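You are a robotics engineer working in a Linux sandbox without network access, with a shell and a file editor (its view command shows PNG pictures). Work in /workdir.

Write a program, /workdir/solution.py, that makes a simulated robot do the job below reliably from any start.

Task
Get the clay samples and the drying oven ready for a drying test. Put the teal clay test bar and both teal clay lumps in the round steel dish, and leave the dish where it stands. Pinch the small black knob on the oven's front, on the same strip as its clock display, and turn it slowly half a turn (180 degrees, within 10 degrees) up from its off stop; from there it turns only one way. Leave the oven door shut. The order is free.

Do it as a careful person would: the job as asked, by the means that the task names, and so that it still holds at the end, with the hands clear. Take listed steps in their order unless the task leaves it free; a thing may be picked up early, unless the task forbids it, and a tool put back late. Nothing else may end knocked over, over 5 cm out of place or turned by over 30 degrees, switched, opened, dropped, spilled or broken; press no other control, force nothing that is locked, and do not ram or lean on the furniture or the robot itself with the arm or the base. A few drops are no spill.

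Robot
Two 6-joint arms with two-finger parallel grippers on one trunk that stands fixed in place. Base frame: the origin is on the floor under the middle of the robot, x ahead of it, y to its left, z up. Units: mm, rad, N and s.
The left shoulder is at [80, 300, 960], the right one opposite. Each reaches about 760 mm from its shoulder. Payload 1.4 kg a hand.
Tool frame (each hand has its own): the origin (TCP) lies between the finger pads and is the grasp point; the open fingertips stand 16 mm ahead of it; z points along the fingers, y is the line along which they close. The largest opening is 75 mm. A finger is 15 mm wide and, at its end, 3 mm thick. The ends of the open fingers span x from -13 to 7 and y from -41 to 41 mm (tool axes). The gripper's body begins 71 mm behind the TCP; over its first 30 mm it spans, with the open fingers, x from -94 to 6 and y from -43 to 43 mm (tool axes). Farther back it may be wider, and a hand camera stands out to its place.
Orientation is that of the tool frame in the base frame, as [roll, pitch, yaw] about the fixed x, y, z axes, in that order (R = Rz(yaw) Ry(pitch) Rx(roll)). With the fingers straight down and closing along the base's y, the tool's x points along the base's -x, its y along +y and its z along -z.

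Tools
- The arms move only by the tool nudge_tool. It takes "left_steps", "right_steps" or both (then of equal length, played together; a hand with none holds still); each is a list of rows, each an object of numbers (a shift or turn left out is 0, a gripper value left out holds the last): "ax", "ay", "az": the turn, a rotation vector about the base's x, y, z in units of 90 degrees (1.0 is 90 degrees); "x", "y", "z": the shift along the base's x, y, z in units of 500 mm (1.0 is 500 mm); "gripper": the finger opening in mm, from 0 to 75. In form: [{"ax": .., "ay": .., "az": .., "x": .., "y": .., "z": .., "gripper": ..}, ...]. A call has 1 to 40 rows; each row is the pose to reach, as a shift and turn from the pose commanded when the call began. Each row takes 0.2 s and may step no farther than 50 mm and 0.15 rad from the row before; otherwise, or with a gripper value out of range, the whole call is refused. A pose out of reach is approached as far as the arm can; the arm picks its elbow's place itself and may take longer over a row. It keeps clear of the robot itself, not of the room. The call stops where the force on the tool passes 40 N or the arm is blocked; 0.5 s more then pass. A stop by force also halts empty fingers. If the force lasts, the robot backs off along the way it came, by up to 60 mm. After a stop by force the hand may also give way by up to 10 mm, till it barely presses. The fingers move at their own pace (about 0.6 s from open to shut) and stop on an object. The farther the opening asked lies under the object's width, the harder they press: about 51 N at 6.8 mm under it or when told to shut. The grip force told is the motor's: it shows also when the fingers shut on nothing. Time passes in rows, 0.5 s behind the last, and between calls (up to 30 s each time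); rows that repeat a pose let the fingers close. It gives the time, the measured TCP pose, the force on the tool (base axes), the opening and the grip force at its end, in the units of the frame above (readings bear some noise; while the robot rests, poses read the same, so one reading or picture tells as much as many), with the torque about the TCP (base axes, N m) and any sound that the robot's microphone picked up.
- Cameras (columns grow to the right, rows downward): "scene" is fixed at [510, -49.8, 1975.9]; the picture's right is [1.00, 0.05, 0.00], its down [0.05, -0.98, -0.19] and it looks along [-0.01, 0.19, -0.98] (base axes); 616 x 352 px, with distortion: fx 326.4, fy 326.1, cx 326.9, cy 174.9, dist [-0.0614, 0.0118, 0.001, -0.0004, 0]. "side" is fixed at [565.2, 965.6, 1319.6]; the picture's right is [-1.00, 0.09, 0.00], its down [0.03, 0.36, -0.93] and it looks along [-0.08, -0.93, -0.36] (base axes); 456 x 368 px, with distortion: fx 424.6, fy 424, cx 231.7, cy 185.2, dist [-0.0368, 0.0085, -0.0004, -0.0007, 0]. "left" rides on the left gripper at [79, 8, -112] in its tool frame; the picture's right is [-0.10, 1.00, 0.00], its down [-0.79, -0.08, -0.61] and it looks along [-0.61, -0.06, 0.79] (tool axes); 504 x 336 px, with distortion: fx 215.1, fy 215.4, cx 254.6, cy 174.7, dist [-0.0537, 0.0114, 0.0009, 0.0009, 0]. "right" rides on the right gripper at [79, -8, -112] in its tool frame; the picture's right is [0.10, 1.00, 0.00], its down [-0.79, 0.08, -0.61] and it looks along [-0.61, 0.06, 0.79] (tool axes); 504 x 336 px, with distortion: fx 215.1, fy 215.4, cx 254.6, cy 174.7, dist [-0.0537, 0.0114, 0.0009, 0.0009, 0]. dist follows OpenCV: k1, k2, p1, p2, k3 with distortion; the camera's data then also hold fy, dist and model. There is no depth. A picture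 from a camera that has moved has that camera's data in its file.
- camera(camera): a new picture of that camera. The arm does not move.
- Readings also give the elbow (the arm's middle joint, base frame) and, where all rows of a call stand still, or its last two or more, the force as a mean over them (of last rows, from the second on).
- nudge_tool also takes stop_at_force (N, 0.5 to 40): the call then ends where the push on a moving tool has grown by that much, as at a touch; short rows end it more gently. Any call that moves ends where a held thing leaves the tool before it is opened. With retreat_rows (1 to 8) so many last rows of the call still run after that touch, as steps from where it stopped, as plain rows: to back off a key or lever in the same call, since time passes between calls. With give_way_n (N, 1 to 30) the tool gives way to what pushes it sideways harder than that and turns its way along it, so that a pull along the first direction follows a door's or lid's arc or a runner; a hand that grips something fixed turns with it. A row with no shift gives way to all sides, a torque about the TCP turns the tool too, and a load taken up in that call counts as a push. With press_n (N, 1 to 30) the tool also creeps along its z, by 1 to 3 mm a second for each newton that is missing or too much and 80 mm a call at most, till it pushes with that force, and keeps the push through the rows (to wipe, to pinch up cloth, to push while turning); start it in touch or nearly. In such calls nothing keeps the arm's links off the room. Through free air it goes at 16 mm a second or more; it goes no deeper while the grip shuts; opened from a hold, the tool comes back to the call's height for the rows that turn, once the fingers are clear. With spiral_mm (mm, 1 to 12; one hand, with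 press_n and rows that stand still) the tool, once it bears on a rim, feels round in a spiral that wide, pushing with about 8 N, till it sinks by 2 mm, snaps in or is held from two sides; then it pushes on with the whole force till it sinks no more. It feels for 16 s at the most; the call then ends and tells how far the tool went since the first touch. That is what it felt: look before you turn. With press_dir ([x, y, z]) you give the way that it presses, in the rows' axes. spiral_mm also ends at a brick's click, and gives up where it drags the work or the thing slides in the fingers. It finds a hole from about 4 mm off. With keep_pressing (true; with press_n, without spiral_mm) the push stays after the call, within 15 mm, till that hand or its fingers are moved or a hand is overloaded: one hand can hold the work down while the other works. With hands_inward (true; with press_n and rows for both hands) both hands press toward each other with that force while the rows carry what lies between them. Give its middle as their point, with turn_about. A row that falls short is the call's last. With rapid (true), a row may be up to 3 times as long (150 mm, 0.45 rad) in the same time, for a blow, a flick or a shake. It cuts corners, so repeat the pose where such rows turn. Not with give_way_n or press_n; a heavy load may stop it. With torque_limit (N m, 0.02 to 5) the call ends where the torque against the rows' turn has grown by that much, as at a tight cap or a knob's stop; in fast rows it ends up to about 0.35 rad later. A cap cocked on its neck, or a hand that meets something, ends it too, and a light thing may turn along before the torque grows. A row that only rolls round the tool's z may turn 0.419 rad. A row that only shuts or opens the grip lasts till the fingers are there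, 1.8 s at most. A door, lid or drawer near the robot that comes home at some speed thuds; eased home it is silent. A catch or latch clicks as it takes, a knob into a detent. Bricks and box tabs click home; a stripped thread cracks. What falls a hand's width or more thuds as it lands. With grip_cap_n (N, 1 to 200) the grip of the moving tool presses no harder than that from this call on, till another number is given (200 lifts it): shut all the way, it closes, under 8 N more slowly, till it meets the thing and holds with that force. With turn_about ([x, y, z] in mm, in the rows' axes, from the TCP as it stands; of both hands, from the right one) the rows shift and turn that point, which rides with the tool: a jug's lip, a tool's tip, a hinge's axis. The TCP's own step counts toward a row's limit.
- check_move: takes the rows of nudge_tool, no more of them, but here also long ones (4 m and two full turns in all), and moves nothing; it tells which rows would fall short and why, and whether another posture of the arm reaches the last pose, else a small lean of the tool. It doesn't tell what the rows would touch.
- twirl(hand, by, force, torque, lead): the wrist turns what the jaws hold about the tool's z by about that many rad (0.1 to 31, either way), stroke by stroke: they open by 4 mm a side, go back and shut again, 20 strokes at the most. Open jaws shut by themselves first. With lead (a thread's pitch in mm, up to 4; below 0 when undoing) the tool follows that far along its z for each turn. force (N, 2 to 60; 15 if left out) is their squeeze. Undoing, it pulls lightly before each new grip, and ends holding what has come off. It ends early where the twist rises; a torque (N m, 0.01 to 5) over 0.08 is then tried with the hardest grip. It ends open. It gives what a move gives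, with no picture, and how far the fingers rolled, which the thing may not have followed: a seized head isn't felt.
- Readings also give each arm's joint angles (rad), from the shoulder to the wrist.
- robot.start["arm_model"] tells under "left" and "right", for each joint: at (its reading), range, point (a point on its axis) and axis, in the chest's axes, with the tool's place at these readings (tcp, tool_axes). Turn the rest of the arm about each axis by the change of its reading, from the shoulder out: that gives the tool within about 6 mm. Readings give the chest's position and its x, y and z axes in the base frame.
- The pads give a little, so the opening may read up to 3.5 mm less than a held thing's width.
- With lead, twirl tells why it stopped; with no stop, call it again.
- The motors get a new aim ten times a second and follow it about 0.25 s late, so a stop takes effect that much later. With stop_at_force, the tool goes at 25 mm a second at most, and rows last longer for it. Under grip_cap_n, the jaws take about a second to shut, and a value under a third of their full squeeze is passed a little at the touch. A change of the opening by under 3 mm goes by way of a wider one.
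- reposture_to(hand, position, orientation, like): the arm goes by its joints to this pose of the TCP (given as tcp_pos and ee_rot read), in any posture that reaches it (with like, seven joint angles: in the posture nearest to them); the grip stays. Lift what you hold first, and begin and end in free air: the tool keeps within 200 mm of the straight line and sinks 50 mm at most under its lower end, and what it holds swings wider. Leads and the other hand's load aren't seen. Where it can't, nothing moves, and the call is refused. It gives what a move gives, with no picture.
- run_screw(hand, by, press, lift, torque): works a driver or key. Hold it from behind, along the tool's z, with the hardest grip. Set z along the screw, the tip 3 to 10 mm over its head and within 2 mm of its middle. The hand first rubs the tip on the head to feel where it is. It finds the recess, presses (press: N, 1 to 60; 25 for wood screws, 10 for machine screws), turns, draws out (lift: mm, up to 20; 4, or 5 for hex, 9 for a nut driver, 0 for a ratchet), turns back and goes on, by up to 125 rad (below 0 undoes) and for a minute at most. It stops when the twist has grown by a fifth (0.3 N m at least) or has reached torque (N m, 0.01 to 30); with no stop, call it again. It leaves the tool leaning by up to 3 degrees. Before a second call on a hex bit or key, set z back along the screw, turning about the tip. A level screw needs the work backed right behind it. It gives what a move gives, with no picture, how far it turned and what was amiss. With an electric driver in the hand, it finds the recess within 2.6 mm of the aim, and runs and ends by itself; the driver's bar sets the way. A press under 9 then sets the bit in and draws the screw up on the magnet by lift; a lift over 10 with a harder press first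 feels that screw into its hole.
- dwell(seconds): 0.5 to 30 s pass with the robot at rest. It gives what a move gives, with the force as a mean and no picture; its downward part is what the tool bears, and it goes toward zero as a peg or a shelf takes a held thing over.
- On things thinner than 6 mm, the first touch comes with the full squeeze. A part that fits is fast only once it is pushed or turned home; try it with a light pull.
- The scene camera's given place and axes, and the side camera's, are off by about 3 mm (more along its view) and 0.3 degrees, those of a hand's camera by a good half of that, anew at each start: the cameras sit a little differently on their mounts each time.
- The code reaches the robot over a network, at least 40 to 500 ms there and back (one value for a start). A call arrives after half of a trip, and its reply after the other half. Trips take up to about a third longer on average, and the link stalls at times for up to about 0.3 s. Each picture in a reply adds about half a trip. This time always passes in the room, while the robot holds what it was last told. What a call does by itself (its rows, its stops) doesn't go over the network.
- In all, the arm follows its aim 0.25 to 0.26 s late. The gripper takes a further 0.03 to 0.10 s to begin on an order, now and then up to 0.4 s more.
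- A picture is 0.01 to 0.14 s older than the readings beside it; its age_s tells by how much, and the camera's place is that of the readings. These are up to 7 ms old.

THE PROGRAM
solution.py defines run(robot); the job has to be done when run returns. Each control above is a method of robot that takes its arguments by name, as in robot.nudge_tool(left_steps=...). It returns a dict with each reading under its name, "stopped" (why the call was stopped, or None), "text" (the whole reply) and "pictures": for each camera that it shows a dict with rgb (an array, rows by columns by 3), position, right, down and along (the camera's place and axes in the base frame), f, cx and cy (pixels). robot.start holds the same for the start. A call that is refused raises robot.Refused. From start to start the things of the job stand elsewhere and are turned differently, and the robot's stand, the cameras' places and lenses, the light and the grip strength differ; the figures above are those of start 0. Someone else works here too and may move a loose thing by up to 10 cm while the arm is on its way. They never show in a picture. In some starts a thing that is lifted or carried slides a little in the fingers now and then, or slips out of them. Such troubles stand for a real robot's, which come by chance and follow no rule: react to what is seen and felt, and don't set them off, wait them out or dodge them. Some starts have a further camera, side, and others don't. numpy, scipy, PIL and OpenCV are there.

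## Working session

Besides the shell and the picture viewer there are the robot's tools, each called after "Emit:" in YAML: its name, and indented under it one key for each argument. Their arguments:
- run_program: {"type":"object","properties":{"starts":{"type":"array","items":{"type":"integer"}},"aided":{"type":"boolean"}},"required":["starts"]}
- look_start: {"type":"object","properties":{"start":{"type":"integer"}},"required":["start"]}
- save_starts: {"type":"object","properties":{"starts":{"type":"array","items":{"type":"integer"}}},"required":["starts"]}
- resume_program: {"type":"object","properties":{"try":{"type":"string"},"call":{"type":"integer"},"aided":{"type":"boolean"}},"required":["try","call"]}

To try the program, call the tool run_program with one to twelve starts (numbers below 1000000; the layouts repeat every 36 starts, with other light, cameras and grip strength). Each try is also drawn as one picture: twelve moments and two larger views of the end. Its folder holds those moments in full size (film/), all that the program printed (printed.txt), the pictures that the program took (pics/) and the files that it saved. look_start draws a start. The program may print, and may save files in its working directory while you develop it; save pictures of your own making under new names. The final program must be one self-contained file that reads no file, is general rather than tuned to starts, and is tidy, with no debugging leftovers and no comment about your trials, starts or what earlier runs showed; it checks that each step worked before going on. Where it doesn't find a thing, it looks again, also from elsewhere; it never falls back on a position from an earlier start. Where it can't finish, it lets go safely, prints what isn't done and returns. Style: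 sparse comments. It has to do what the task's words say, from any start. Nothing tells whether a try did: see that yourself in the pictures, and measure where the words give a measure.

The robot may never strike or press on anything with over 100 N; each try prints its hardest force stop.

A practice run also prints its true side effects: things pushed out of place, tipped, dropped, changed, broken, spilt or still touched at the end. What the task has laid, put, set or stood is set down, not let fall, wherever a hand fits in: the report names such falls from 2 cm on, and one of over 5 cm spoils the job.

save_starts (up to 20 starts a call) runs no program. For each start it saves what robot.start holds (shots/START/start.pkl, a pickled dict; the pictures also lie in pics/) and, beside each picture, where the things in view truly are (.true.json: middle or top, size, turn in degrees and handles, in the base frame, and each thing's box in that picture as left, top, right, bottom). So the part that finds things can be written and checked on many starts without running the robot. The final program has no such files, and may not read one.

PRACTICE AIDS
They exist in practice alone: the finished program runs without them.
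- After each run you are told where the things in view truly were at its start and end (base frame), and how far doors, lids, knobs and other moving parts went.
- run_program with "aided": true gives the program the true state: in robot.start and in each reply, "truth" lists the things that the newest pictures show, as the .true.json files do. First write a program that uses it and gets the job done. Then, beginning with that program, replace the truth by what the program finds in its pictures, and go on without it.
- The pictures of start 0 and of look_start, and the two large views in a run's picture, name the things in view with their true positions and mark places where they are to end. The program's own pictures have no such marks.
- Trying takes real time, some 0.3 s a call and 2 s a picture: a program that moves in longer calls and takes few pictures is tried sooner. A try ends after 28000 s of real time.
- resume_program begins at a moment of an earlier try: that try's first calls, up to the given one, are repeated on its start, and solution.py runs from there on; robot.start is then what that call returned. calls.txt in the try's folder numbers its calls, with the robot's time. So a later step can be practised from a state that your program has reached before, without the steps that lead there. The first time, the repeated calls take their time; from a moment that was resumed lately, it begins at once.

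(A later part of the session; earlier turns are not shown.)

```bash
cd /workdir && cat src/5_job.py
```

```text
class Job:
    def __init__(self, robot):
        self.robot, self.belief = robot, Belief()
        self.arms = {hand: Arm(robot, self.belief, hand) for hand in HANDS}
        self.rng = np.random.default_rng(1)
        self.setbacks = self.rakes = self.bar_checks = 0
        self.doubted, self.filling = [], {}
        self.bar_laid, self.tumbled_from = False, np.zeros(3)

    def persist(self, step, rounds):
        """Repeats a step while it fails or says that there is more to do; True if it gets through."""
        self.setbacks = 0
        for _ in range(rounds):
            try:
                if not step():
                    return True
                self.setbacks = 0
            except (Trouble, ValueError, self.robot.Refused) as trouble:
                print(f"Setback: {trouble}.")
                self.setbacks += 1
                if self.setbacks > 7:
                    break
        return False

    # Looking

    @property
    def clay(self):
        return {name: self.belief[name] for name in CLAY if name in self.belief.known}

    @property
    def contents(self):
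        return {name: place for name, place in self.clay.items() if lies_in(name, place, self.belief["dish"])}

    def room(self, brush=0.0):
        return Room(self.belief["oven"], {name: self.belief[name] for name in self.belief.known - {"oven"}}, brush)

    def view(self, camera):
        picture = self.robot.camera(camera=camera)["pictures"][camera]
        joints, widths, loads = ({hand: getattr(arm, key) for hand, arm in self.arms.items()} for key in ("joints", "width", "load"))
        return View(camera, picture, joints, widths, loads)

    def look(self, camera, needed="oven"):
        """Refines the belief with a picture. If the needed thing or the dish is not where it
        should be, that calls for a new survey, unless one has already found it in that place again."""
        view = self.view(camera)
        share = {"dish": 1.0, needed: 0.0, **self.belief.observe(view)}
        for name in (needed, "dish"):
            place = self.belief[name][:2]
            if share[name] < (0.5 if name == needed else 0.3) and all(np.linalg.norm(place - p) > 12 for p in self.doubted):
                self.doubted.append(place)
                raise Trouble(f"the {name} is not seen where it was")
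        return view

    def look_out(self, arm, target):
        """A picture of a point on the bench from the hand's camera, if the arm gets there."""
        q = lookout(self.room(), arm.hand, target)
        if q is None:
            return None
        self.travel(arm, q, OPEN)
        view = self.view(arm.hand)
        return view if self.belief.observe(view) else None

    def find_workplace(self):
        for camera in ("scene", "scene") + HANDS:
            view = self.view(camera)
            score, place = find_oven(self.belief, view)[0]
            self.belief.put("oven", place, 8)
            if self.belief.observe(view) and score > 45:
                return
            for arm in self.arms.values():
                arm.follow(np.linspace(arm.q, arm.q * (1, 0, 0, 0, 0, 0) + FOLDED, 12), 200)
        raise Trouble("the oven was not found")

    def calibrate(self, arm):
        """Learns the arm's joint errors from views of the oven's front."""
        targets = out_of([(-70, y, 0) for y in (0, 160, 300, 420)], self.belief["oven"])
        good = 0
        for target in sorted(targets, key=lambda t: np.linalg.norm(t[:2] - ARM_BASE[arm.hand][:2])):
            good += self.look_out(arm, target) is not None
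            if good == 2:
                break
        if not good:
            raise Trouble(f"the {arm.hand} hand's camera does not make out the oven")
        arm.calibrated = True

    def verify(self, view, places, spread, least):
        """Takes up those of the places at which a picture shows enough of the thing's outline."""
        for name, place in places.items():
            self.belief.put(name, place, spread)
        share = self.belief.observe(view)
        for name in places:
            self.belief.put(name, self.belief[name], 4)
            if share.get(name, 0.5) < least:
                self.belief.known.discard(name)

    def take_stock(self, view):
        """Adds what a picture shows to what is known, beginning with how the dish was last filled."""
        if "dish" not in self.belief.known:
            score, dish = find_dish(self.belief, view)
            if score < 0.38:
                return
            self.belief.put("dish", dish)
            self.verify(view, {name: place + dish for name, place in self.filling.items()}, 6, 0.55)
        self.verify(view, find_clay(self.belief, view), 8, 0.35)
        self.belief.put("dish", self.belief["dish"], 4)
        self.recall()

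    def recall(self):
        """Pieces in the dish may hide one another; those known to have been there still are."""
        for kind in KINDS:
            seen = [place[:2] for name, place in self.contents.items() if name in kind]
            earlier = [place + self.belief["dish"] for name, place in self.filling.items() if name in kind]
            earlier.sort(key=lambda place: min([np.linalg.norm(place[:2] - other) for other in seen], default=0))
            for name, place in zip([name for name in kind if name not in self.clay], earlier[len(seen):]):
                self.belief.put(name, place)

    def survey(self):
        """Finds the dish and the clay anew: from above, and with the hands if something is missing."""
        self.park()
        if "dish" in self.belief.known:
            self.filling = {name: place - self.belief["dish"] for name, place in self.contents.items()}
        self.belief.known = {"oven"}
        self.take_stock(self.view("scene"))
        targets = [(-110, y, 0) for y in (80, 240, 400, 560, -70, 720)] + [(60, 480, 0)]
        for target in out_of(targets, self.belief["oven"]):
            if len(self.clay) == len(CLAY):
                break
            arm = min(self.arms.values(), key=lambda a: np.linalg.norm(target[:2] - ARM_BASE[a.hand][:2]))
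            view = self.look_out(self.use(arm.hand), target + self.setbacks * self.rng.normal(0, 12, 3))
            if view is not None:
                self.take_stock(view)

    # Moving

    def travel(self, arm, q, opening):
        path = route(self.room(), arm.hand, arm.q, q, opening, self.rng)
        if path is None:
            raise Trouble(f"the {arm.hand} arm has no free way")
        arm.follow(path, 200, opening)

    def park(self, hands=HANDS):
        for hand in hands:
            arm, rest = self.arms[hand], rest_joints(hand, self.belief["oven"])
            if abs(arm.q - rest).max() > 0.15:
                self.travel(arm, rest, arm.width)
                arm.anchor()

    def use(self, hand):
        self.park(set(HANDS) - {hand})
        if not self.arms[hand].calibrated:
            self.calibrate(self.arms[hand])
        return self.arms[hand]

    def top(self, arm):
        """The nearby pose in which the fingers or their load are higher than the dish's rim."""
        (p, R), front = arm.pose, arm.front
        over_dish = np.linalg.norm(front[:, :2] - self.belief["dish"][:2], axis=1).min() < DISH_R
        part = max(1 - (front[:, 2].min() - BENCH_Z) / RISE, 0)
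        return p + part * (RISE * Z if over_dish else way_out(R)), R

    def carry(self, arm, name, goal):
        room = self.room()
        path = carry_route(room, arm.hand, self.top(arm), goal, arm.width, arm.load, self.rng)
        if path is None:
            raise Trouble(f"the {arm.hand} arm has no free way with its load")
        path = skim(room, arm.hand, path, arm.width, arm.load, 14 if name == "bar" else 4)
        arm.follow(np.vstack([arm.q, path]), 130)

    # The clay

    def slots(self, name):
        others = {other: place for other, place in self.contents.items() if other != name}
        return dish_slots(name, self.belief["dish"], others, set(CLAY) - {name, *others})

    def target(self, plan, width, load):
        """The place for a held piece, the tool's pose there, and the way up to carrying height."""
        spot = plan.spot
        if spot is None:
            slots = self.slots(plan.name)
            slack = drop_slack(self.room().without(plan.name), plan.hand, plan.name, plan.hold, slots, width)
            value = merit(slack) - 0.3 * abs(wrap(slots[0][:, 2] - plan.heading))
            spot = slots[0][np.argmax(value + 0.3 * self.setbacks * self.rng.normal(size=len(value)))]
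        p, R = pinch_pose(plan.name, plan.hold, spot, spot[2])
        p[2] += max(BENCH_Z + spot[3] - (p + load @ R.T)[:, 2].min(), 0)
        return spot, p, R, way_out(R, spot[3])

    def grasp(self, plan):
        place = self.belief[plan.name]
        heading = plan.heading + (wrap(place[2] - plan.heading, np.pi) if plan.name == "bar" else 0)
        p, R = pinch_pose(plan.name, plan.hold, place, heading)
        return p, R, way_out(R, place[3])

    def outline(self, name, p, R):
        """A piece in the tool's frame, once the fingers have centred it."""
        points = (out_of(SHAPES[name], self.belief[name]) - p) @ R
        return points - points.mean(0) * Y

    def can_carry(self, plan, start, load):
        room, width = self.room().without(plan.name), grip_width(plan.name)
        _, p, R, way = self.target(plan, width, load)
        return carry_route(room, plan.hand, start, (p + way, R), width, load, self.rng) is not None

    def feasible(self, plan):
        p, R, way = self.grasp(plan)
        return self.can_carry(plan, (p + way, R), self.outline(plan.name, p, R))

    def transfers(self, name, brush):
        return plan_transfers(self.room(brush).without(name), name, self.belief[name], self.slots(name))

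    def next_move(self, loose):
        """The bar before the lumps; with room to spare, else brushing past things, else by raking.
        After setbacks the choice is varied."""
        def ranked(plans, variety):
            return sorted(plans, key=lambda plan: variety * self.rng.normal() - plan.merit)

        groups = [[name for name in loose if name in kind] for kind in KINDS]
        for names in groups if self.setbacks < 4 else groups[::-1]:
            for brush in (0, 8):
                plans = ranked([plan for name in names for plan in self.transfers(name, brush)], self.setbacks)
                for plan in filter(self.feasible, plans[:8]):
                    return plan
            rakes = [plan for name in names for plan in plan_rakes(self.room().without(name), name, self.belief[name])]
            if rakes:
                return ranked(rakes, self.rakes + self.setbacks)[0]
        raise Trouble(f"the {loose[0]} cannot be reached")

    def pick(self, arm, plan):
        name, bar = plan.name, plan.name == "bar"
        p, R, way = self.grasp(plan)
        self.travel(arm, inverse(arm.hand, p + way, R), plan.hold.opening)
        for _ in range(3):
            self.belief.loosen([name], 5)
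            self.look(arm.hand, name)
            before, (p, R, way) = p, self.grasp(plan)
            arm.settle(p + way, R, 3, 2)
            if np.linalg.norm(p - before) < 6:
                break
        arm.line(p + 0.55 * way, R, 60)
        if arm.approach(p, R, 2.0) > 10:
            raise Trouble(f"the fingers do not get round the {name}")
        if not bar:
            arm.press(p - 5 * Z, R)
        arm.grip(0, 200 if bar else 28)
        width, (p, R) = arm.width, arm.pose
        if width < 18:
            raise Trouble(f"the fingers missed the {name}")
        arm.load, arm.weight = self.outline(name, p, R), 1.0 if bar else 0.35
        self.belief.known.discard(name)
        arm.line(p + SKIM * Z, R, 50)
        if arm.width < width - 4:
            raise Trouble(f"the {name} slides in the fingers")

    def bar_plan(self, arm, plan):
        """A bar that lay on its side is first laid over on the bench. Its top is taken to face away
        from where it was last brought to the dish's rim, over which it will have tumbled."""
        p, dish = arm.pose[0], np.r_[self.belief["dish"][:2], 0]
        if arm.width > 27:
            self.tumbled_from = dish + DISH_R * unit((p - dish) * (1, 1, 0))
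            return plan
        sense = np.copysign(1, (p - self.tumbled_from) @ rot(Z, plan.heading)[:, 1])
        for roll in plan_rolls(self.room(), plan, sense)[:20]:
            if self.can_carry(roll, self.top(arm), arm.load):
                self.tumbled_from = roll.spot[:3] - 200 * sense * rot(Z, roll.spot[2])[:, 1]
                return roll
        raise Trouble("there is no room to lay the bar over")

    def set_down(self, arm, plan):
        """Sets the held piece down in its new place, or else takes it back to above its old one."""
        origin = self.top(arm)
        try:
            self.look("scene")
            for _ in range(3):
                spot, p, R, way = self.target(plan, arm.width + 2, arm.load)
                self.carry(arm, plan.name, (p + way, R))
                if plan.spot is None:
                    before = self.belief["dish"]
                    self.belief.loosen(["dish", *self.contents], 10)
                    self.look(arm.hand, "dish")
                    shift = self.belief["dish"] - before
                    if np.linalg.norm(shift) > 8:
                        continue
                    spot, p = spot + shift, p + shift[:3]
                    arm.settle(p + way, R, 2.5)
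                arm.approach(p, R, 2.5)
                if arm.pose[0][2] < p[2] + 14 + 6 * self.setbacks:
                    arm.load = None
                    self.belief.put(plan.name, spot)
                    self.bar_laid |= plan.name == "bar" and plan.spot is None
                    return
            raise Trouble(f"the {plan.name} cannot be set down")
        except Trouble:
            if arm.load is not None:
                self.carry(arm, plan.name, origin)
            raise

    def let_go(self, arm):
        """Lowers what the hand still holds until it rests, then opens and rises."""
        if arm.load is not None:
            p, R = arm.pose
            with suppress(Trouble):
                arm.approach(p + (BENCH_Z - arm.front[:, 2].min()) * Z, R, 3)
        arm.load, arm.weight = None, 0.0
        p, R = arm.pose
        finger_beneath = abs(R[2, 1]) > 0.7
        if finger_beneath:
            arm.press(p - 8 * Z, R)
        arm.grip(arm.width + 10)
        if finger_beneath:
            arm.line(p - 45 * R[:, 2] * (1, 1, 0), R, 40)
        arm.line(*self.top(arm), 70)

    def rake(self, arm, plan):
        self.travel(arm, inverse(arm.hand, plan.p + 30 * Z + 0.3 * plan.pull, plan.R), 0)
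        before = self.belief[plan.name]
        self.belief.loosen([plan.name], 5)
        self.look(arm.hand, plan.name)
        p = plan.p + (self.belief[plan.name] - before)[:3] * (1, 1, 0)
        self.rakes += 1
        arm.settle(p + 16 * Z, plan.R, 3)
        arm.approach(p, plan.R, 2)
        arm.line(p - 25 * Z, plan.R, 35)
        arm.line(p + plan.pull - 25 * Z, plan.R, 35)

    def move_clay(self):
        """Takes stock and, unless all the clay is seen in the dish, makes one move and says so."""
        self.survey()
        loose = [name for name in self.clay if name not in self.contents]
        if "bar" in loose:
            self.bar_laid = False
        elif "bar" in self.contents and not self.bar_laid and self.bar_checks < 4:
            # A bar that has fallen in may lie on its side.
            self.bar_checks += 1
            loose.append("bar")
        elif len(self.contents) == len(CLAY):
            return False
        if not loose:
            self.setbacks += 2
            raise Trouble("the dish or some of the clay was not found")
        plan = self.next_move(loose)
        arm = self.use(plan.hand)
        try:
            if isinstance(plan, Rake):
                self.rake(arm, plan)
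            else:
                self.pick(arm, plan)
                self.set_down(arm, self.bar_plan(arm, plan) if plan.name == "bar" else plan)
        finally:
            self.let_go(arm)
        return True

    # The knob

    def spin(self, arm):
        closing = rot(Z, -self.belief["oven"][2]) @ arm.pose[1][:, 1]
        return np.arctan2(closing[2], closing[1])

    def read_knob(self, arm):
        """The knob's angle as seen, if that can be so after what the hand has turned."""
        angle = knob_angle(self.belief, self.look(arm.hand))
        if angle is not None and abs(angle - self.belief.knob_angle) < rad(75):
            self.belief.knob_angle = angle
        return self.belief.knob_angle

    def stroke(self, arm, pose, first, size):
        """Pinches the knob with the hand spun to a first angle, turns it, lets go and draws back."""
        arm.follow(inverse(arm.hand, *pose(np.linspace(self.spin(arm), first, 12), 35)), 150)
        arm.settle(*pose(first, 35), 3, 1)
        self.look(arm.hand)
        arm.settle(*pose(first, 26), 2.5)
        try:
            if arm.approach(*pose(first, 0), 2.5) < 6:
                arm.grip(0)
                if abs(arm.width - 2 * KNOB_R) < 6:
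                    before = self.spin(arm)
                    try:
                        arm.follow(inverse(arm.hand, *pose(before + np.linspace(0, size, 14), 0)), 75)
                    finally:
                        self.belief.knob_angle += self.spin(arm) - before
        finally:
            arm.grip(KNOB_OPENING)
            arm.line(*pose(self.spin(arm), 35), 60)

    def turn_knob(self):
        if self.setbacks:
            self.survey()
        plan = plan_strokes(self.belief["oven"], self.room().things)
        arm = self.use(plan.hand)

        def pose(spin, back):
            return knob_pose(self.belief["oven"], plan.tilt, spin, plan.back + back)

        self.travel(arm, inverse(arm.hand, *pose(plan.spin, 35)), KNOB_OPENING)
        for attempt in range(9):
            rest = np.pi - self.read_knob(arm)
            if abs(rest) < rad(4 if attempt < 7 else 6):
                return
            size = rest / np.ceil(abs(rest) / plan.size)
            self.stroke(arm, pose, plan.spin + (plan.size - size) / 2, size)
        raise Trouble("the knob does not come to half a turn")


def run(robot):
    job = Job(robot)
    if not job.persist(job.find_workplace, 2):
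        print("Not done: the clay is not in the dish and the knob is not turned, as the oven was not found.")
        return
    job.persist(job.move_clay, 24)
    if not job.persist(job.turn_knob, 5):
        print(f"Not done: the knob stands at about {np.degrees(job.belief.knob_angle):.0f} degrees instead of 180.")
    if not job.persist(job.move_clay, 10):
        print("Not done: not seen in the dish are the", ", the ".join(n for n in CLAY if n not in job.contents) + ".")
    if not job.persist(job.park, 3):
        print("Not done: the hands could not be drawn back.")
```

```bash
cd /workdir && cat src/2_vision.py
```

```text
def knob_body():
    disc = ring(KNOB_R, 0, 20)[:, :2]
    return np.vstack([np.c_[np.full(20, x), disc + (0, KNOB_Z)] for x in (0, -KNOB_BODY)])


def knob_fin(angle):
    return corners((-KNOB_BODY, -KNOB_FIN), (-4.5, 4.5), (-16, 16)) @ rot(X, angle).T + (0, 0, KNOB_Z)


LUMP_SHAPE = np.vstack([ring(r, BENCH_Z + h, 12) for r, h in ((10, 1), (20, 8), (19, 15), (9, 23))])
RIM, FLOOR_EDGE = ring(DISH_R, BENCH_Z + DISH_H, 48), ring(DISH_FLOOR_R, BENCH_Z + 12, 48)
SHAPES = {"bar": corners(np.linspace(*BAR[0], 5), *BAR[1:]), "dish": np.r_[RIM, ring(DISH_FLOOR_R, BENCH_Z + 6, 48)],
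          LUMPS[0]: LUMP_SHAPE, LUMPS[1]: LUMP_SHAPE}
DISPLAY = corners([0.3], (250.7, 359.4), (944.8, 998.3))
WINDOW = corners([0], (16, 302), (1136, 1364))
# Straight edges: their ends, and the way to the darker side where there is one.
BENCH_EDGES = [((BENCH_FRONT, -150, BENCH_Z), (BENCH_FRONT, 900, BENCH_Z), None),
               ((-215, BENCH_END, BENCH_Z), (-20, BENCH_END, BENCH_Z), None)]
STRIP_EDGES = [((-2.6, -75, 919.1), (-2.6, 395, 919.1), -Z), ((-8.3, -75, 1028.5), (-8.3, 395, 1028.5), Z)]

OVEN_EDGES = [((x, -80, z), (x, 400, z)) for x, z in ((-10, 1476), (32, 1476), (0, 914))]
OVEN_EDGES += [((0, y, z), (200, y, z)) for y, z in ((-85, 1476), (407, 1476), (407, 914))]
OVEN_EDGES += [((-9, y, 1030), (-9, y, 1470)) for y in (-86, 407)]
BLACK_PARTS = np.r_[np.linspace((-61, -44, 1165), (-61, -44, 1348), 14), corners((-45, -32, -19), [-44], (1178, 1334)),
                    corners((-5, -10, -15), (-7, 0, 7), [KNOB_Z + 4])]


def teal_tint(rgb):
    """How much more teal each pixel is than the picture's greys."""
    smooth = cv2.GaussianBlur(rgb, (0, 0), 0.9)
    tint = np.log(smooth + 4) @ np.float32([-1, 0.5, 0.5])
    top = smooth.max(2)
    usual = np.percentile(tint[(top > np.percentile(top, 25)) & (top <= max(235, np.percentile(top, 50)))], 40)
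    return np.clip(tint - np.float32(usual), 0, 0.16) * np.clip((245 - top) / 20, 0, 1) * np.clip(top / 30 - 0.4, 0, 1)


class View:
    """A picture, with the readings that go with it."""

    def __init__(self, name, picture, joints, widths, loads):
        self.name, self.joints, self.widths, self.loads = name, joints, widths, loads
        self.rgb = np.asarray(picture["rgb"], np.float32)
        self.grey = np.log(self.rgb @ np.float32([0.7, 0.3, 0]) + 8)
        self.teal = teal_tint(self.rgb)
        self.shade = self.grey - 3 * self.teal
        self.position = np.array(picture["position"], float)
        self.axes = Rotation.from_matrix(np.array([picture[k] for k in ("right", "down", "along")]).T).as_matrix()
        self.focal = np.array([picture["f"], picture.get("fy", picture["f"])], float)
        self.centre = np.array([picture["cx"], picture["cy"]], float)
        self.dist = np.array(picture.get("dist", np.zeros(5)), float)

    def pixels(self, P, pose):
        """Pixels of points; nan for those far outside the field of view."""
        C = (P - pose[0]) @ pose[1]
        depth = np.where(C[..., 2] > 0.5 * np.linalg.norm(C, axis=-1), C[..., 2], np.nan)
        x, y = C[..., 0] / depth, C[..., 1] / depth
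        k1, k2, p1, p2, k3 = self.dist
        r2 = x * x + y * y
        g = 1 + r2 * (k1 + r2 * (k2 + r2 * k3))
        return np.stack([x * g + 2 * p1 * x * y + p2 * (r2 + 2 * x * x),
                         y * g + 2 * p2 * x * y + p1 * (r2 + 2 * y * y)], -1) * self.focal + self.centre

    def gradients(self, blur, free):
        smooth = cv2.GaussianBlur(self.shade * free, (0, 0), blur) / (cv2.GaussianBlur(free, (0, 0), blur) + 1e-3)
        return np.dstack([cv2.Sobel(smooth, cv2.CV_32F, *d) * free for d in ((1, 0), (0, 1))]) * (blur / 3.2)


def lookup(image, pixels, mode=cv2.INTER_LINEAR):
    return cv2.remap(image, np.nan_to_num(pixels, nan=-9.0).astype(np.float32), None, mode)


def unit(v):
    return v / (np.linalg.norm(v, axis=-1, keepdims=True) + 1e-9)


def across(v):
    return unit(v[..., ::-1] * (1, -1))


def edge_strength(gradient, normals, signed):
    """0 to 1 for an edge along the model's; below 0 for one across it or of the wrong sign."""
    g = (gradient * normals).sum(-1)
    skew = abs((gradient * across(normals)).sum(-1))
    return np.tanh((np.where(signed, g, 0.7 * abs(g)) - 0.5 * skew) / 0.4)


class Belief:
    """Kalman filter over the places of things and the errors of cameras and joint readings."""

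    PLAY = rad([0.2, 0.17, 0.2, 0.22, 0.22, 0.3])

    def __init__(self):
        spread = {"scene": [3, 3, 4] + [rad(0.25)] * 3}
        for hand in HANDS:
            spread[hand] = rad([0.5, 1.8, 2.4, 2.8, 1.8, 3.2])
            spread[hand + " play"] = self.PLAY
            spread[hand + " mount"] = [1.5] * 3 + [rad(0.17)] * 3
        for name in ("oven", "dish") + CLAY:
            spread[name] = [1, 1, 0, 1, 0]
        ends = np.cumsum([len(s) for s in spread.values()])
        self.slot = {k: slice(e - len(s), e) for (k, s), e in zip(spread.items(), ends)}
        self.x = np.zeros(ends[-1])
        self.P = np.diag(np.concatenate(list(spread.values())) ** 2)
        self.steps = np.where(np.diag(self.P) >= 1, 0.05, 2e-4)
        self.known = set()
        self.knob_angle = 0.0
        self.rng = np.random.default_rng(0)
        for hand in HANDS:
            self.tie_to_fingertips(hand)

    def tie_to_fingertips(self, hand):
        """The joint errors largely cancel at the fingertips, which lie only millimetres off."""
        q, s = inverse(hand, ARM_BASE[hand] + (420, 0, -50), tool(0, 0.3)), self.slot[hand]
        J = (forward(hand, q + 1e-4 * np.eye(6))[0] - forward(hand, q)[0]).T / 1e-4
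        self.P[s, s] = np.linalg.inv(np.linalg.inv(self.P[s, s]) + J.T @ J / 6.0**2)

    def __getitem__(self, name):
        return self.x[self.slot[name]].copy()

    def put(self, name, place, spread=5.0):
        s, leaning = self.slot[name], abs(place[4]) > 0.01
        turn = {"bar": 0.07, "oven": 0.015}.get(name, 0)
        self.x[s], self.P[s], self.P[:, s] = place, 0, 0
        self.P[s, s] = np.diag(np.square([spread, spread, turn, 4 * leaning, 0.08 * leaning]))
        self.known.add(name)

    def loosen(self, names, spread):
        """Allows for things having been shifted together."""
        for axis in (0, 1):
            i = [self.slot[name].start + axis for name in names]
            self.P[np.ix_(i, i)] += spread**2

    def moved(self, hand, by):
        """The play in a joint is drawn anew as the joint travels."""
        s, keep = self.slot[hand + " play"], np.exp(-abs(by) / 0.25) * 0.97
        self.x[s] *= keep
        self.P[s] *= keep[:, None]
        self.P[:, s] *= keep
        self.P[s, s] += np.diag(self.PLAY**2 * (1 - keep**2))

    def offset(self, hand, x=None):
        x = self.x if x is None else x
        return x[self.slot[hand]] + x[self.slot[hand + " play"]]

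    def camera(self, view, x=None):
        x = self.x if x is None else x
        if view.name not in HANDS:
            d = x[self.slot["scene"]]
            return view.position + d[:3], Rotation.from_rotvec(d[3:]).as_matrix() @ view.axes
        q, d = view.joints[view.name], x[self.slot[view.name + " mount"]]
        (p0, p), (R0, R) = forward(view.name, np.array([q, q + self.offset(view.name, x)]))
        return (p + R @ ((view.position - p0) @ R0 + d[:3]),
                R @ Rotation.from_rotvec(d[3:]).as_matrix() @ R0.T @ view.axes)

    def free_pixels(self, view, margin=6):
        """1 where the robot's arms do not hide the view."""
        pose, hidden = self.camera(view), np.zeros(view.shade.shape, np.uint8)
        n = 2 * len(FINGER)
        for hand in HANDS:
            P, radii, _ = arm_spheres(hand, view.joints[hand] + self.offset(hand), view.widths[hand])
            rack = P[2 * n:2 * n + 12]
            for part in (P[:n], P[n:2 * n], rack, np.r_[rack, P[n + 11:n + 13], P[11:13]]):
                fill_hull(hidden, view.pixels(part, pose))
            if view.loads[hand] is not None:
                p, R = forward(hand, view.joints[hand] + self.offset(hand))
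                fill_hull(hidden, view.pixels(p + 1.1 * view.loads[hand] @ R.T, pose))
            own = hand == view.name
            for u, r, d in zip(view.pixels(P, pose), radii, np.linalg.norm(P - pose[0], axis=1)):
                if r > (20 if own else 0) and np.isfinite(u).all():
                    size = (r + (0 if own else 10)) / d * view.focal[0]
                    cv2.circle(hidden, tuple(u.astype(int).tolist()), int(size), 1, -1)
        size = 2 * margin + 1 if view.name in HANDS else 7
        free = 1 - cv2.dilate(hidden, np.ones((size, size), np.uint8)).astype(np.float32)
        free[:3] = free[-3:] = free[:, :3] = free[:, -3:] = 0
        return free

    def outlines(self, view, x, spacing):
        """Points on the visible edges of the model, with their picture normals (dark to light)."""
        pose, in_hand = self.camera(view, x), view.name in HANDS
        bodies = [("oven", DISPLAY, 0.6), ("oven", knob_body(), 0.6), ("oven", knob_fin(self.knob_angle), 2.0)]
        if not in_hand:
            bodies += [("oven", corners(*HANDLE), None), ("oven", corners(*DOOR), None)]
        bodies += [(n, SHAPES[n], 0.8 if n == "bar" else 4.0) for n in CLAY if n in self.known]
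        parts, hulls = [], []
        for name, V, doubt in bodies:
            world = out_of(V, x[self.slot[name]])
            u = view.pixels(world, pose)
            seen = np.isfinite(u).all(1)
            if seen.sum() < 3:
                continue
            V, u = V[seen], u[seen]
            i = cv2.convexHull(u.astype(np.float32), returnPoints=False)[:, 0]
            hulls.append((u[i].astype(np.float32), np.linalg.norm(world.mean(0) - pose[0])))
            if doubt is None or not seen.all():
                continue
            side = u[np.roll(i, -1)] - u[i]
            run = np.r_[0, np.cumsum(np.linalg.norm(side, axis=1))]
            count = max(int(run[-1] / spacing), 14)
            at = (np.arange(count) + 0.5) / count * run[-1]
            j = np.searchsorted(run, at, "right") - 1
            f = ((at - run[j]) / (run[j + 1] - run[j]))[:, None]
            normals = across(side[j])
            normals *= np.sign(((u[i][j] - u[i].mean(0)) * normals).sum(1))[:, None]
            parts.append((name, V[i][j] * (1 - f) + V[np.roll(i, -1)][j] * f, normals, True, doubt, len(hulls) - 1))
        dish, oven = x[self.slot["dish"]], x[self.slot["oven"]]
        for V in (RIM, FLOOR_EDGE) if "dish" in self.known else ():
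            u = view.pixels(out_of(V, dish), pose)
            parts.append(("dish", V, across(np.roll(u, 1, 0) - np.roll(u, -1, 0)), False, 1.5, None))
        for a, b, dark in BENCH_EDGES + (STRIP_EDGES if in_hand else []):
            V = np.linspace(a, b, int(np.linalg.norm(np.subtract(b, a)) / (2.5 * spacing)))
            u = view.pixels(out_of(V, oven), pose)
            normals = across(view.pixels(out_of(V + unit(V[1] - V[0]), oven), pose) - u)
            if dark is not None:
                normals *= -np.sign(((view.pixels(out_of(V + dark, oven), pose) - u) * normals).sum(1))[:, None]
            parts.append(("oven", V, normals, dark is not None, 0.8, None))
        kept = []
        for name, V, normals, signed, doubt, own in parts:
            world = out_of(V, x[self.slot[name]])
            u, depth = view.pixels(world, pose), np.linalg.norm(world - pose[0], axis=1)
            ok = (abs(u - view.centre) < view.centre + 30).all(1) & np.isfinite(normals).all(1)
            if "dish" in self.known and V is not RIM:
                ok &= ~behind_wall(world - dish[:3] * (1, 1, 0), pose[0] - dish[:3] * (1, 1, 0))
            for k, (hull, distance) in enumerate(hulls):
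                near = ok & (u > hull.min(0) - 2).all(1) & (u < hull.max(0) + 2).all(1) & (depth + 30 > distance)
                for m in np.flatnonzero(near & (k != own)):
                    ok[m] = cv2.pointPolygonTest(hull, tuple(u[m]), True) < -1.5
            if ok.any():
                kept.append((name, V[ok], normals[ok], np.full(ok.sum(), signed), doubt * view.focal[0] / depth[ok]))
        return kept

    def linearise(self, view, x, spacing):
        parts = self.outlines(view, x, spacing)
        if not parts:
            return None

        def pixels(state):
            world = np.vstack([out_of(V, state[self.slot[name]]) for name, V, *_ in parts])
            return view.pixels(world, self.camera(view, state))

        u = pixels(x)
        J = np.zeros(u.shape + x.shape)
        names = [k for k in self.slot if k.startswith(view.name)] + [part[0] for part in parts]
        for i in {i for k in names for i in range(len(x))[self.slot[k]]}:
            J[..., i] = (pixels(x + self.steps[i] * (np.arange(len(x)) == i)) - u) / self.steps[i]
        group = np.concatenate([np.full(len(part[1]), k) for k, part in enumerate(parts)])
        normals, signed, doubt = (np.concatenate([part[k] for part in parts]) for k in (2, 3, 4))
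        return u, np.nan_to_num(J), normals, signed, doubt, group, np.array([part[0] for part in parts])[group]

    def search(self, view, free, root):
        """Coarse to fine random search along the directions in which the picture is least sure."""
        z, basis, blur = np.zeros(len(self.x)), None, 6.0
        while blur > 1.4:
            model = self.linearise(view, self.x + root @ z, 7)
            if model is None:
                break
            u, J, normals, signed, doubt, _, _ = model
            J = J @ root
            if basis is None:
                _, size, directions = np.linalg.svd(J.reshape(-1, len(z)), full_matrices=False)
                basis, cov = directions[:8].T, np.eye(8)
                blur = np.clip(np.linalg.norm(size) / np.sqrt(len(u)) / 2, 2, 6)
            tries = self.rng.multivariate_normal(np.zeros(8), cov, 2500)
            found = lookup(view.gradients(blur, free), u + np.tensordot(tries, J @ basis, (1, 2)))
            score = edge_strength(found, normals, signed) @ np.minimum(1, 1.5 / np.sqrt(doubt))
            best = tries[np.argsort(0.5 * np.square(tries + z @ basis).sum(1) - score)[:60]]
            z, cov, blur = z + basis @ best.mean(0), 1.5 * np.cov(best.T) + 0.003 * np.eye(8), blur * 0.8
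        return z

    def observe(self, view):
        """Fits the model to a picture's edges. Gives the share of each thing's visible outline
        that was found, and learns nothing from a picture in which the fixtures do not fit."""
        free = self.free_pixels(view)
        values, vectors = np.linalg.eigh(self.P)
        root = vectors * np.sqrt(np.maximum(values, 0)) * (np.diag(self.P) > 0)[:, None]
        z = self.search(view, free, root)
        smooth = cv2.GaussianBlur(view.shade, (0, 0), 0.7)
        along = np.arange(-14, 14.01, 0.25)
        for window in (5.0, 3.5, 2.5):
            model = self.linearise(view, self.x + root @ z, 4)
            if model is None:
                return {}
            u, J, normals, signed, doubt, group, names = model
            probes = u[:, None] + along[:, None] * normals[:, None]
            profile, reach = lookup(smooth, probes, cv2.INTER_CUBIC), np.minimum(window + 1.5 * doubt, 12)
            clear = ((lookup(free, probes) > 0.99) | (abs(along) > reach[:, None])).all(1)
            rise, at = profile[:, 8:] - profile[:, :-8], along[4:-4]
            rise = np.where(signed[:, None], rise, abs(rise))
            k = np.argmax(rise * np.exp(-0.5 * (at / reach[:, None]) ** 2), 1)
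            miss, rise = at[k], rise[np.arange(len(k)), k]
            weight = clear * np.clip(rise / 0.2, 0, 1) ** 2 * (abs(miss) < reach)
            weight *= np.minimum(1, 12 / (np.bincount(group, weight) + 1e-9))[group]
            A, noise = np.einsum("mi,mij->mj", normals, J) @ root, np.hypot(0.7, doubt)
            dz = np.zeros_like(z)
            for _ in range(5):
                w = weight / (noise**2 + (miss - A @ dz) ** 2 / 1.5)
                information = A.T @ (A * w[:, None]) + np.eye(len(z))
                dz = np.linalg.solve(information, A.T @ (w * miss) - z)
            z = z + dz
        hit = (rise > 0.07) & (abs(miss - A @ dz) < 1.6 * noise)
        share = {n: hit[clear & (names == n)].mean() for n in set(names) if (clear & (names == n)).sum() >= (20 if n == "oven" else 8)}
        needed = 0.35 if share.get("dish", 0) > 0.75 else 0.5
        if share.get("oven", max(share.values(), default=0)) < needed or z @ z > 60:
            return {}
        self.x = self.x + root @ z
        self.P = root @ np.linalg.solve(information, root.T)
        return share


def behind_wall(P, eye):
    """Whether the dish's wall hides points from an eye; both are given from the dish's middle."""
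    h = np.linspace(P[:, 2], BENCH_Z + DISH_H + 2, 12)
    ray = P + (eye - P) * ((h - P[:, 2]) / np.maximum(eye[2] - P[:, 2], 1))[..., None]
    gap = np.hypot(ray[..., 0], ray[..., 1]) - np.interp(h - BENCH_Z, (10, DISH_H), (DISH_FLOOR_R + 1, DISH_R))
    return (P[:, 2] < BENCH_Z + DISH_H) & np.where(gap[0] < 0, gap[-1] > -7, gap.min(0) < 2)


def fill_hull(mask, pixels):
    pixels = pixels[np.isfinite(pixels).all(1)]
    if len(pixels) > 2:
        cv2.fillConvexPoly(mask, cv2.convexHull(pixels.round().astype(np.int32)), 1)


def find_oven(belief, view):
    """Likely places of the oven, the best first: along straight lines that may be the bench's edge."""
    pose, free = belief.camera(view), belief.free_pixels(view)
    gradient = view.gradients(1.3, free)
    smooth = cv2.GaussianBlur(view.shade, (0, 0), 1.0)
    dark = (cv2.morphologyEx(smooth, cv2.MORPH_CLOSE, np.ones((17, 17), np.uint8)) - smooth) * free

    def strength(a, b, count, signed):
        points = a[:, None] + np.linspace(0.03, 0.97, count)[:, None] * (b - a)[:, None]
        u = view.pixels(points, pose)
        normals = np.nan_to_num(across(view.pixels(points + unit(b - a)[:, None], pose) - u))
        return edge_strength(lookup(gradient, u), normals, signed).sum(1)

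    yaw, distance = grid(rad(np.arange(-90, 90, 0.75)), np.arange(300, 800, 4.0))
    ahead, left = apply(rot(Z, yaw), X), apply(rot(Z, yaw), Y)
    foot = ahead * distance[:, None] + BENCH_Z * Z
    lines = strength(foot - 700 * left, foot + 700 * left, 70, False)
    edges = [(a, b, n, False) for (a, b, _), n in zip(BENCH_EDGES, (45, 14))] + [(a, b, 12, False) for a, b in OVEN_EDGES]
    for outline, n in ((DISPLAY[[0, 2, 3, 1]], 4), (WINDOW[[0, 2, 3, 1]], 6)):
        edges += [(a, b, n, True) for a, b in zip(outline, np.roll(outline, -1, 0))]
    found = []
    for _ in range(12):
        k = np.argmax(lines)
        lines[(abs(yaw - yaw[k]) < 0.04) & (abs(distance - distance[k]) < 14)] = -np.inf
        dx, dy = grid((-8, -4, 0, 4, 8), np.arange(-800, 500, 4.0))
        origins = np.outer(distance[k] - BENCH_FRONT + dx, ahead[k]) + np.outer(dy, left[k])
        R = rot(Z, yaw[k])
        score = sum(strength(origins + R @ a, origins + R @ b, n, signed) for a, b, n, signed in edges)
        score += np.tanh(lookup(dark, view.pixels(origins[:, None] + BLACK_PARTS @ R.T, pose)) / 0.5).sum(1)
        for _ in range(2):
            i = np.argmax(score)
            found.append((score[i], np.r_[origins[i, :2], yaw[k], 0, 0]))
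            score[abs(dy - dy[i]) < 30] = -np.inf
    return sorted(found, key=lambda f: -f[0])


class TopView:
    """A picture laid flat on a level plane over the bench, in the oven's frame."""

    STEP = 2.0

    def __init__(self, belief, view, height):
        self.view, self.oven, self.pose = view, belief["oven"], belief.camera(view)
        x, y = np.meshgrid(np.arange(BENCH_FRONT - 90, 260, self.STEP), np.arange(BENCH_END - 90, 900, self.STEP))
        self.local = np.dstack([x, y, np.full_like(x, BENCH_Z + height)])
        self.world = out_of(self.local, self.oven)
        self.pixels = view.pixels(self.world, self.pose)
        hidden = 1 - belief.free_pixels(view)
        for box in (STRIP, DOOR, HANDLE, KNOB, SCALE):
            fill_hull(hidden, view.pixels(out_of(grid_points(box), self.oven), self.pose))
        ray = self.pose[0] - self.world
        self.seen = (lookup(1 - hidden, self.pixels) > 0.99) & (ray[..., 2] > 0.33 * np.linalg.norm(ray, axis=-1))
        self.on_bench = (x > BENCH_FRONT + 4) & (y > BENCH_END + 4)

    def covered(self, points):
        mask = np.zeros(self.view.shade.shape, np.float32)
        fill_hull(mask, self.view.pixels(points, self.pose))
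        return lookup(mask, self.pixels) > 0.3

    def window(self, yaw=0.0, reach=80):
        x, y = np.meshgrid(*[np.arange(-reach, reach + 1, self.STEP)] * 2)
        return x * np.cos(yaw) + y * np.sin(yaw), y * np.cos(yaw) - x * np.sin(yaw)

    def place(self, index, yaw=0.0):
        return np.r_[self.world.reshape(-1, 3)[index, :2], yaw, 0, 0]


def grid_points(box):
    return corners(*[np.linspace(lo, hi, 12) for lo, hi in box])


def correlate(image, kernel):
    return cv2.filter2D(image.astype(np.float32), -1, kernel.astype(np.float32), borderType=cv2.BORDER_CONSTANT)


def find_dish(belief, view):
    """The best match of the dish's rim and the edge of its floor, and how complete it is."""
    score = 0
    for circle, weight in ((RIM, 0.6), (FLOOR_EDGE, 0.4)):
        top = TopView(belief, view, circle[0, 2] - BENCH_Z)
        flat = cv2.GaussianBlur(lookup(view.grey, top.pixels), (0, 0), 0.8)
        g = (cv2.Sobel(flat, cv2.CV_32F, 1, 0) + 1j * cv2.Sobel(flat, cv2.CV_32F, 0, 1)) / 8
        seen = cv2.erode(top.seen.astype(np.uint8), np.ones((3, 3), np.uint8))
        field = g * g / (abs(g) ** 2 + 0.03**2) * seen
        x, y = top.window(reach=90)
        band = np.exp(-0.5 * ((np.hypot(x, y) - circle[0, 0]) / 3) ** 2)
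        kernel = band / band.sum() * np.exp(2j * np.arctan2(y, x))
        match = correlate(field.real, kernel.real) + correlate(field.imag, kernel.imag)
        score = score + weight * match * top.on_bench / np.maximum(correlate(seen, abs(kernel)), 0.7)
    return score.max(), top.place(np.argmax(score))


def find_clay(belief, view):
    """Places of the dark teal pieces, on the bench or in the dish, that are not known yet."""
    top, dish = TopView(belief, view, 13), belief["dish"]
    inside = top.covered(out_of(FLOOR_EDGE * (0.96, 0.96, 1), dish)) & top.covered(out_of(RIM * (0.92, 0.92, 1), dish))
    valid = top.seen & (inside | (top.on_bench & ~top.covered(out_of(SHAPES["dish"] * (1.05, 1.05, 1), dish))))
    flat, disc = lookup(view.shade, top.pixels), (np.hypot(*top.window(reach=36)) <= 36).astype(np.uint8)
    smooth = cv2.GaussianBlur(flat, (0, 0), 1.0)
    ground = cv2.erode(np.where(valid, cv2.dilate(np.where(valid, smooth, np.float32(0)), disc), np.float32(9)), disc)
    dark = np.clip((ground - flat - 0.12) / 0.4, 0, 1) * valid
    teal = lookup(view.teal, top.pixels) * valid

    def match(depth):
        core, edge = (depth < -2) / np.sum(depth < -2), ((depth > 7) & (depth < 15)) / np.sum((depth > 7) & (depth < 15))
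        share = np.maximum(correlate(valid, core), 0.7)
        score = correlate(dark, core) / share - correlate(dark, edge) / np.maximum(correlate(valid, edge), 0.5)
        return score * np.clip(0.6 + correlate(teal, core) / share / 0.1, 0, 1)

    found = {}
    for name in sorted(CLAY, key=lambda name: name not in belief.known):
        place = belief[name]
        if name not in belief.known:
            yaws = rad(np.arange(0, 180, 7.5)) if name == "bar" else [0.0]
            scores = np.array([match(np.maximum(abs(x) - 50, abs(y) - 15) if name == "bar" else np.hypot(x, y) - 18)
                               for x, y in map(top.window, yaws)])
            if scores.max() < 0.62:
                continue
            k, index = divmod(np.argmax(scores), dark.size)
            place = found[name] = resting(name, top.place(index, yaws[k] + top.oven[2]), dish)
        valid = valid & ~top.covered(out_of(SHAPES[name] * (1.1, 1.18, 1), place))
        dark = dark * valid
    return found


def knob_angle(belief, view):
    """The way the knob's white pointer points, sharpened by the straight edges of its fin; or None."""
    pose, free = belief.camera(view), belief.free_pixels(view, 3)

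    def face(image, angle, along, aside):
        P = np.stack(np.broadcast_arrays(-KNOB_FIN, aside, along), -1) @ np.swapaxes(rot(X, angle), -1, -2)
        return lookup(image, view.pixels(out_of(P + KNOB_Z * Z, belief["oven"]), pose), cv2.INTER_CUBIC)

    angles, along, aside = rad(np.arange(0, 360, 3)), np.linspace(6.5, 13, 8), np.arange(-6, 6.1, 0.5)
    strips = np.array([face(view.grey, a, along[:, None], aside) for a in angles])
    ridge = strips[..., 5:-5] - np.maximum(strips[..., :-10], strips[..., 10:])
    ridge = np.sort(ridge, 1)[:, :6].mean(1)
    ridge = ridge - np.maximum(np.roll(ridge, len(angles) // 2, 0)[:, ::-1], 0)
    score = (ridge * (1 - 0.03 * aside[5:-5] ** 2)).max(1)
    k = np.argmax(score + 0.3 * np.exp(-(wrap(angles - belief.knob_angle) / rad(30)) ** 2))
    if score[k] < 0.25:
        return None
    angle = angles[k]
    along, aside = np.meshgrid(np.arange(-14, 14.1, 0.5), np.arange(-10, 10.1, 0.5))
    for _ in range(4):
        d_aside, d_along = np.gradient(cv2.GaussianBlur(face(view.grey, angle, along, aside), (0, 0), 1.2))
        g = d_aside + 1j * d_along
        weight = np.clip(1.3 - (along / 11) ** 4 - (aside / 7.5) ** 4, 0, 1) * face(free, angle, along, aside)
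        angle += np.angle(np.sum(weight * g * g * (abs(g.real) > 1.5 * abs(g.imag)) / (abs(g) + 0.05))) / 2
    return wrap(angle - rad(135)) + rad(135)
```

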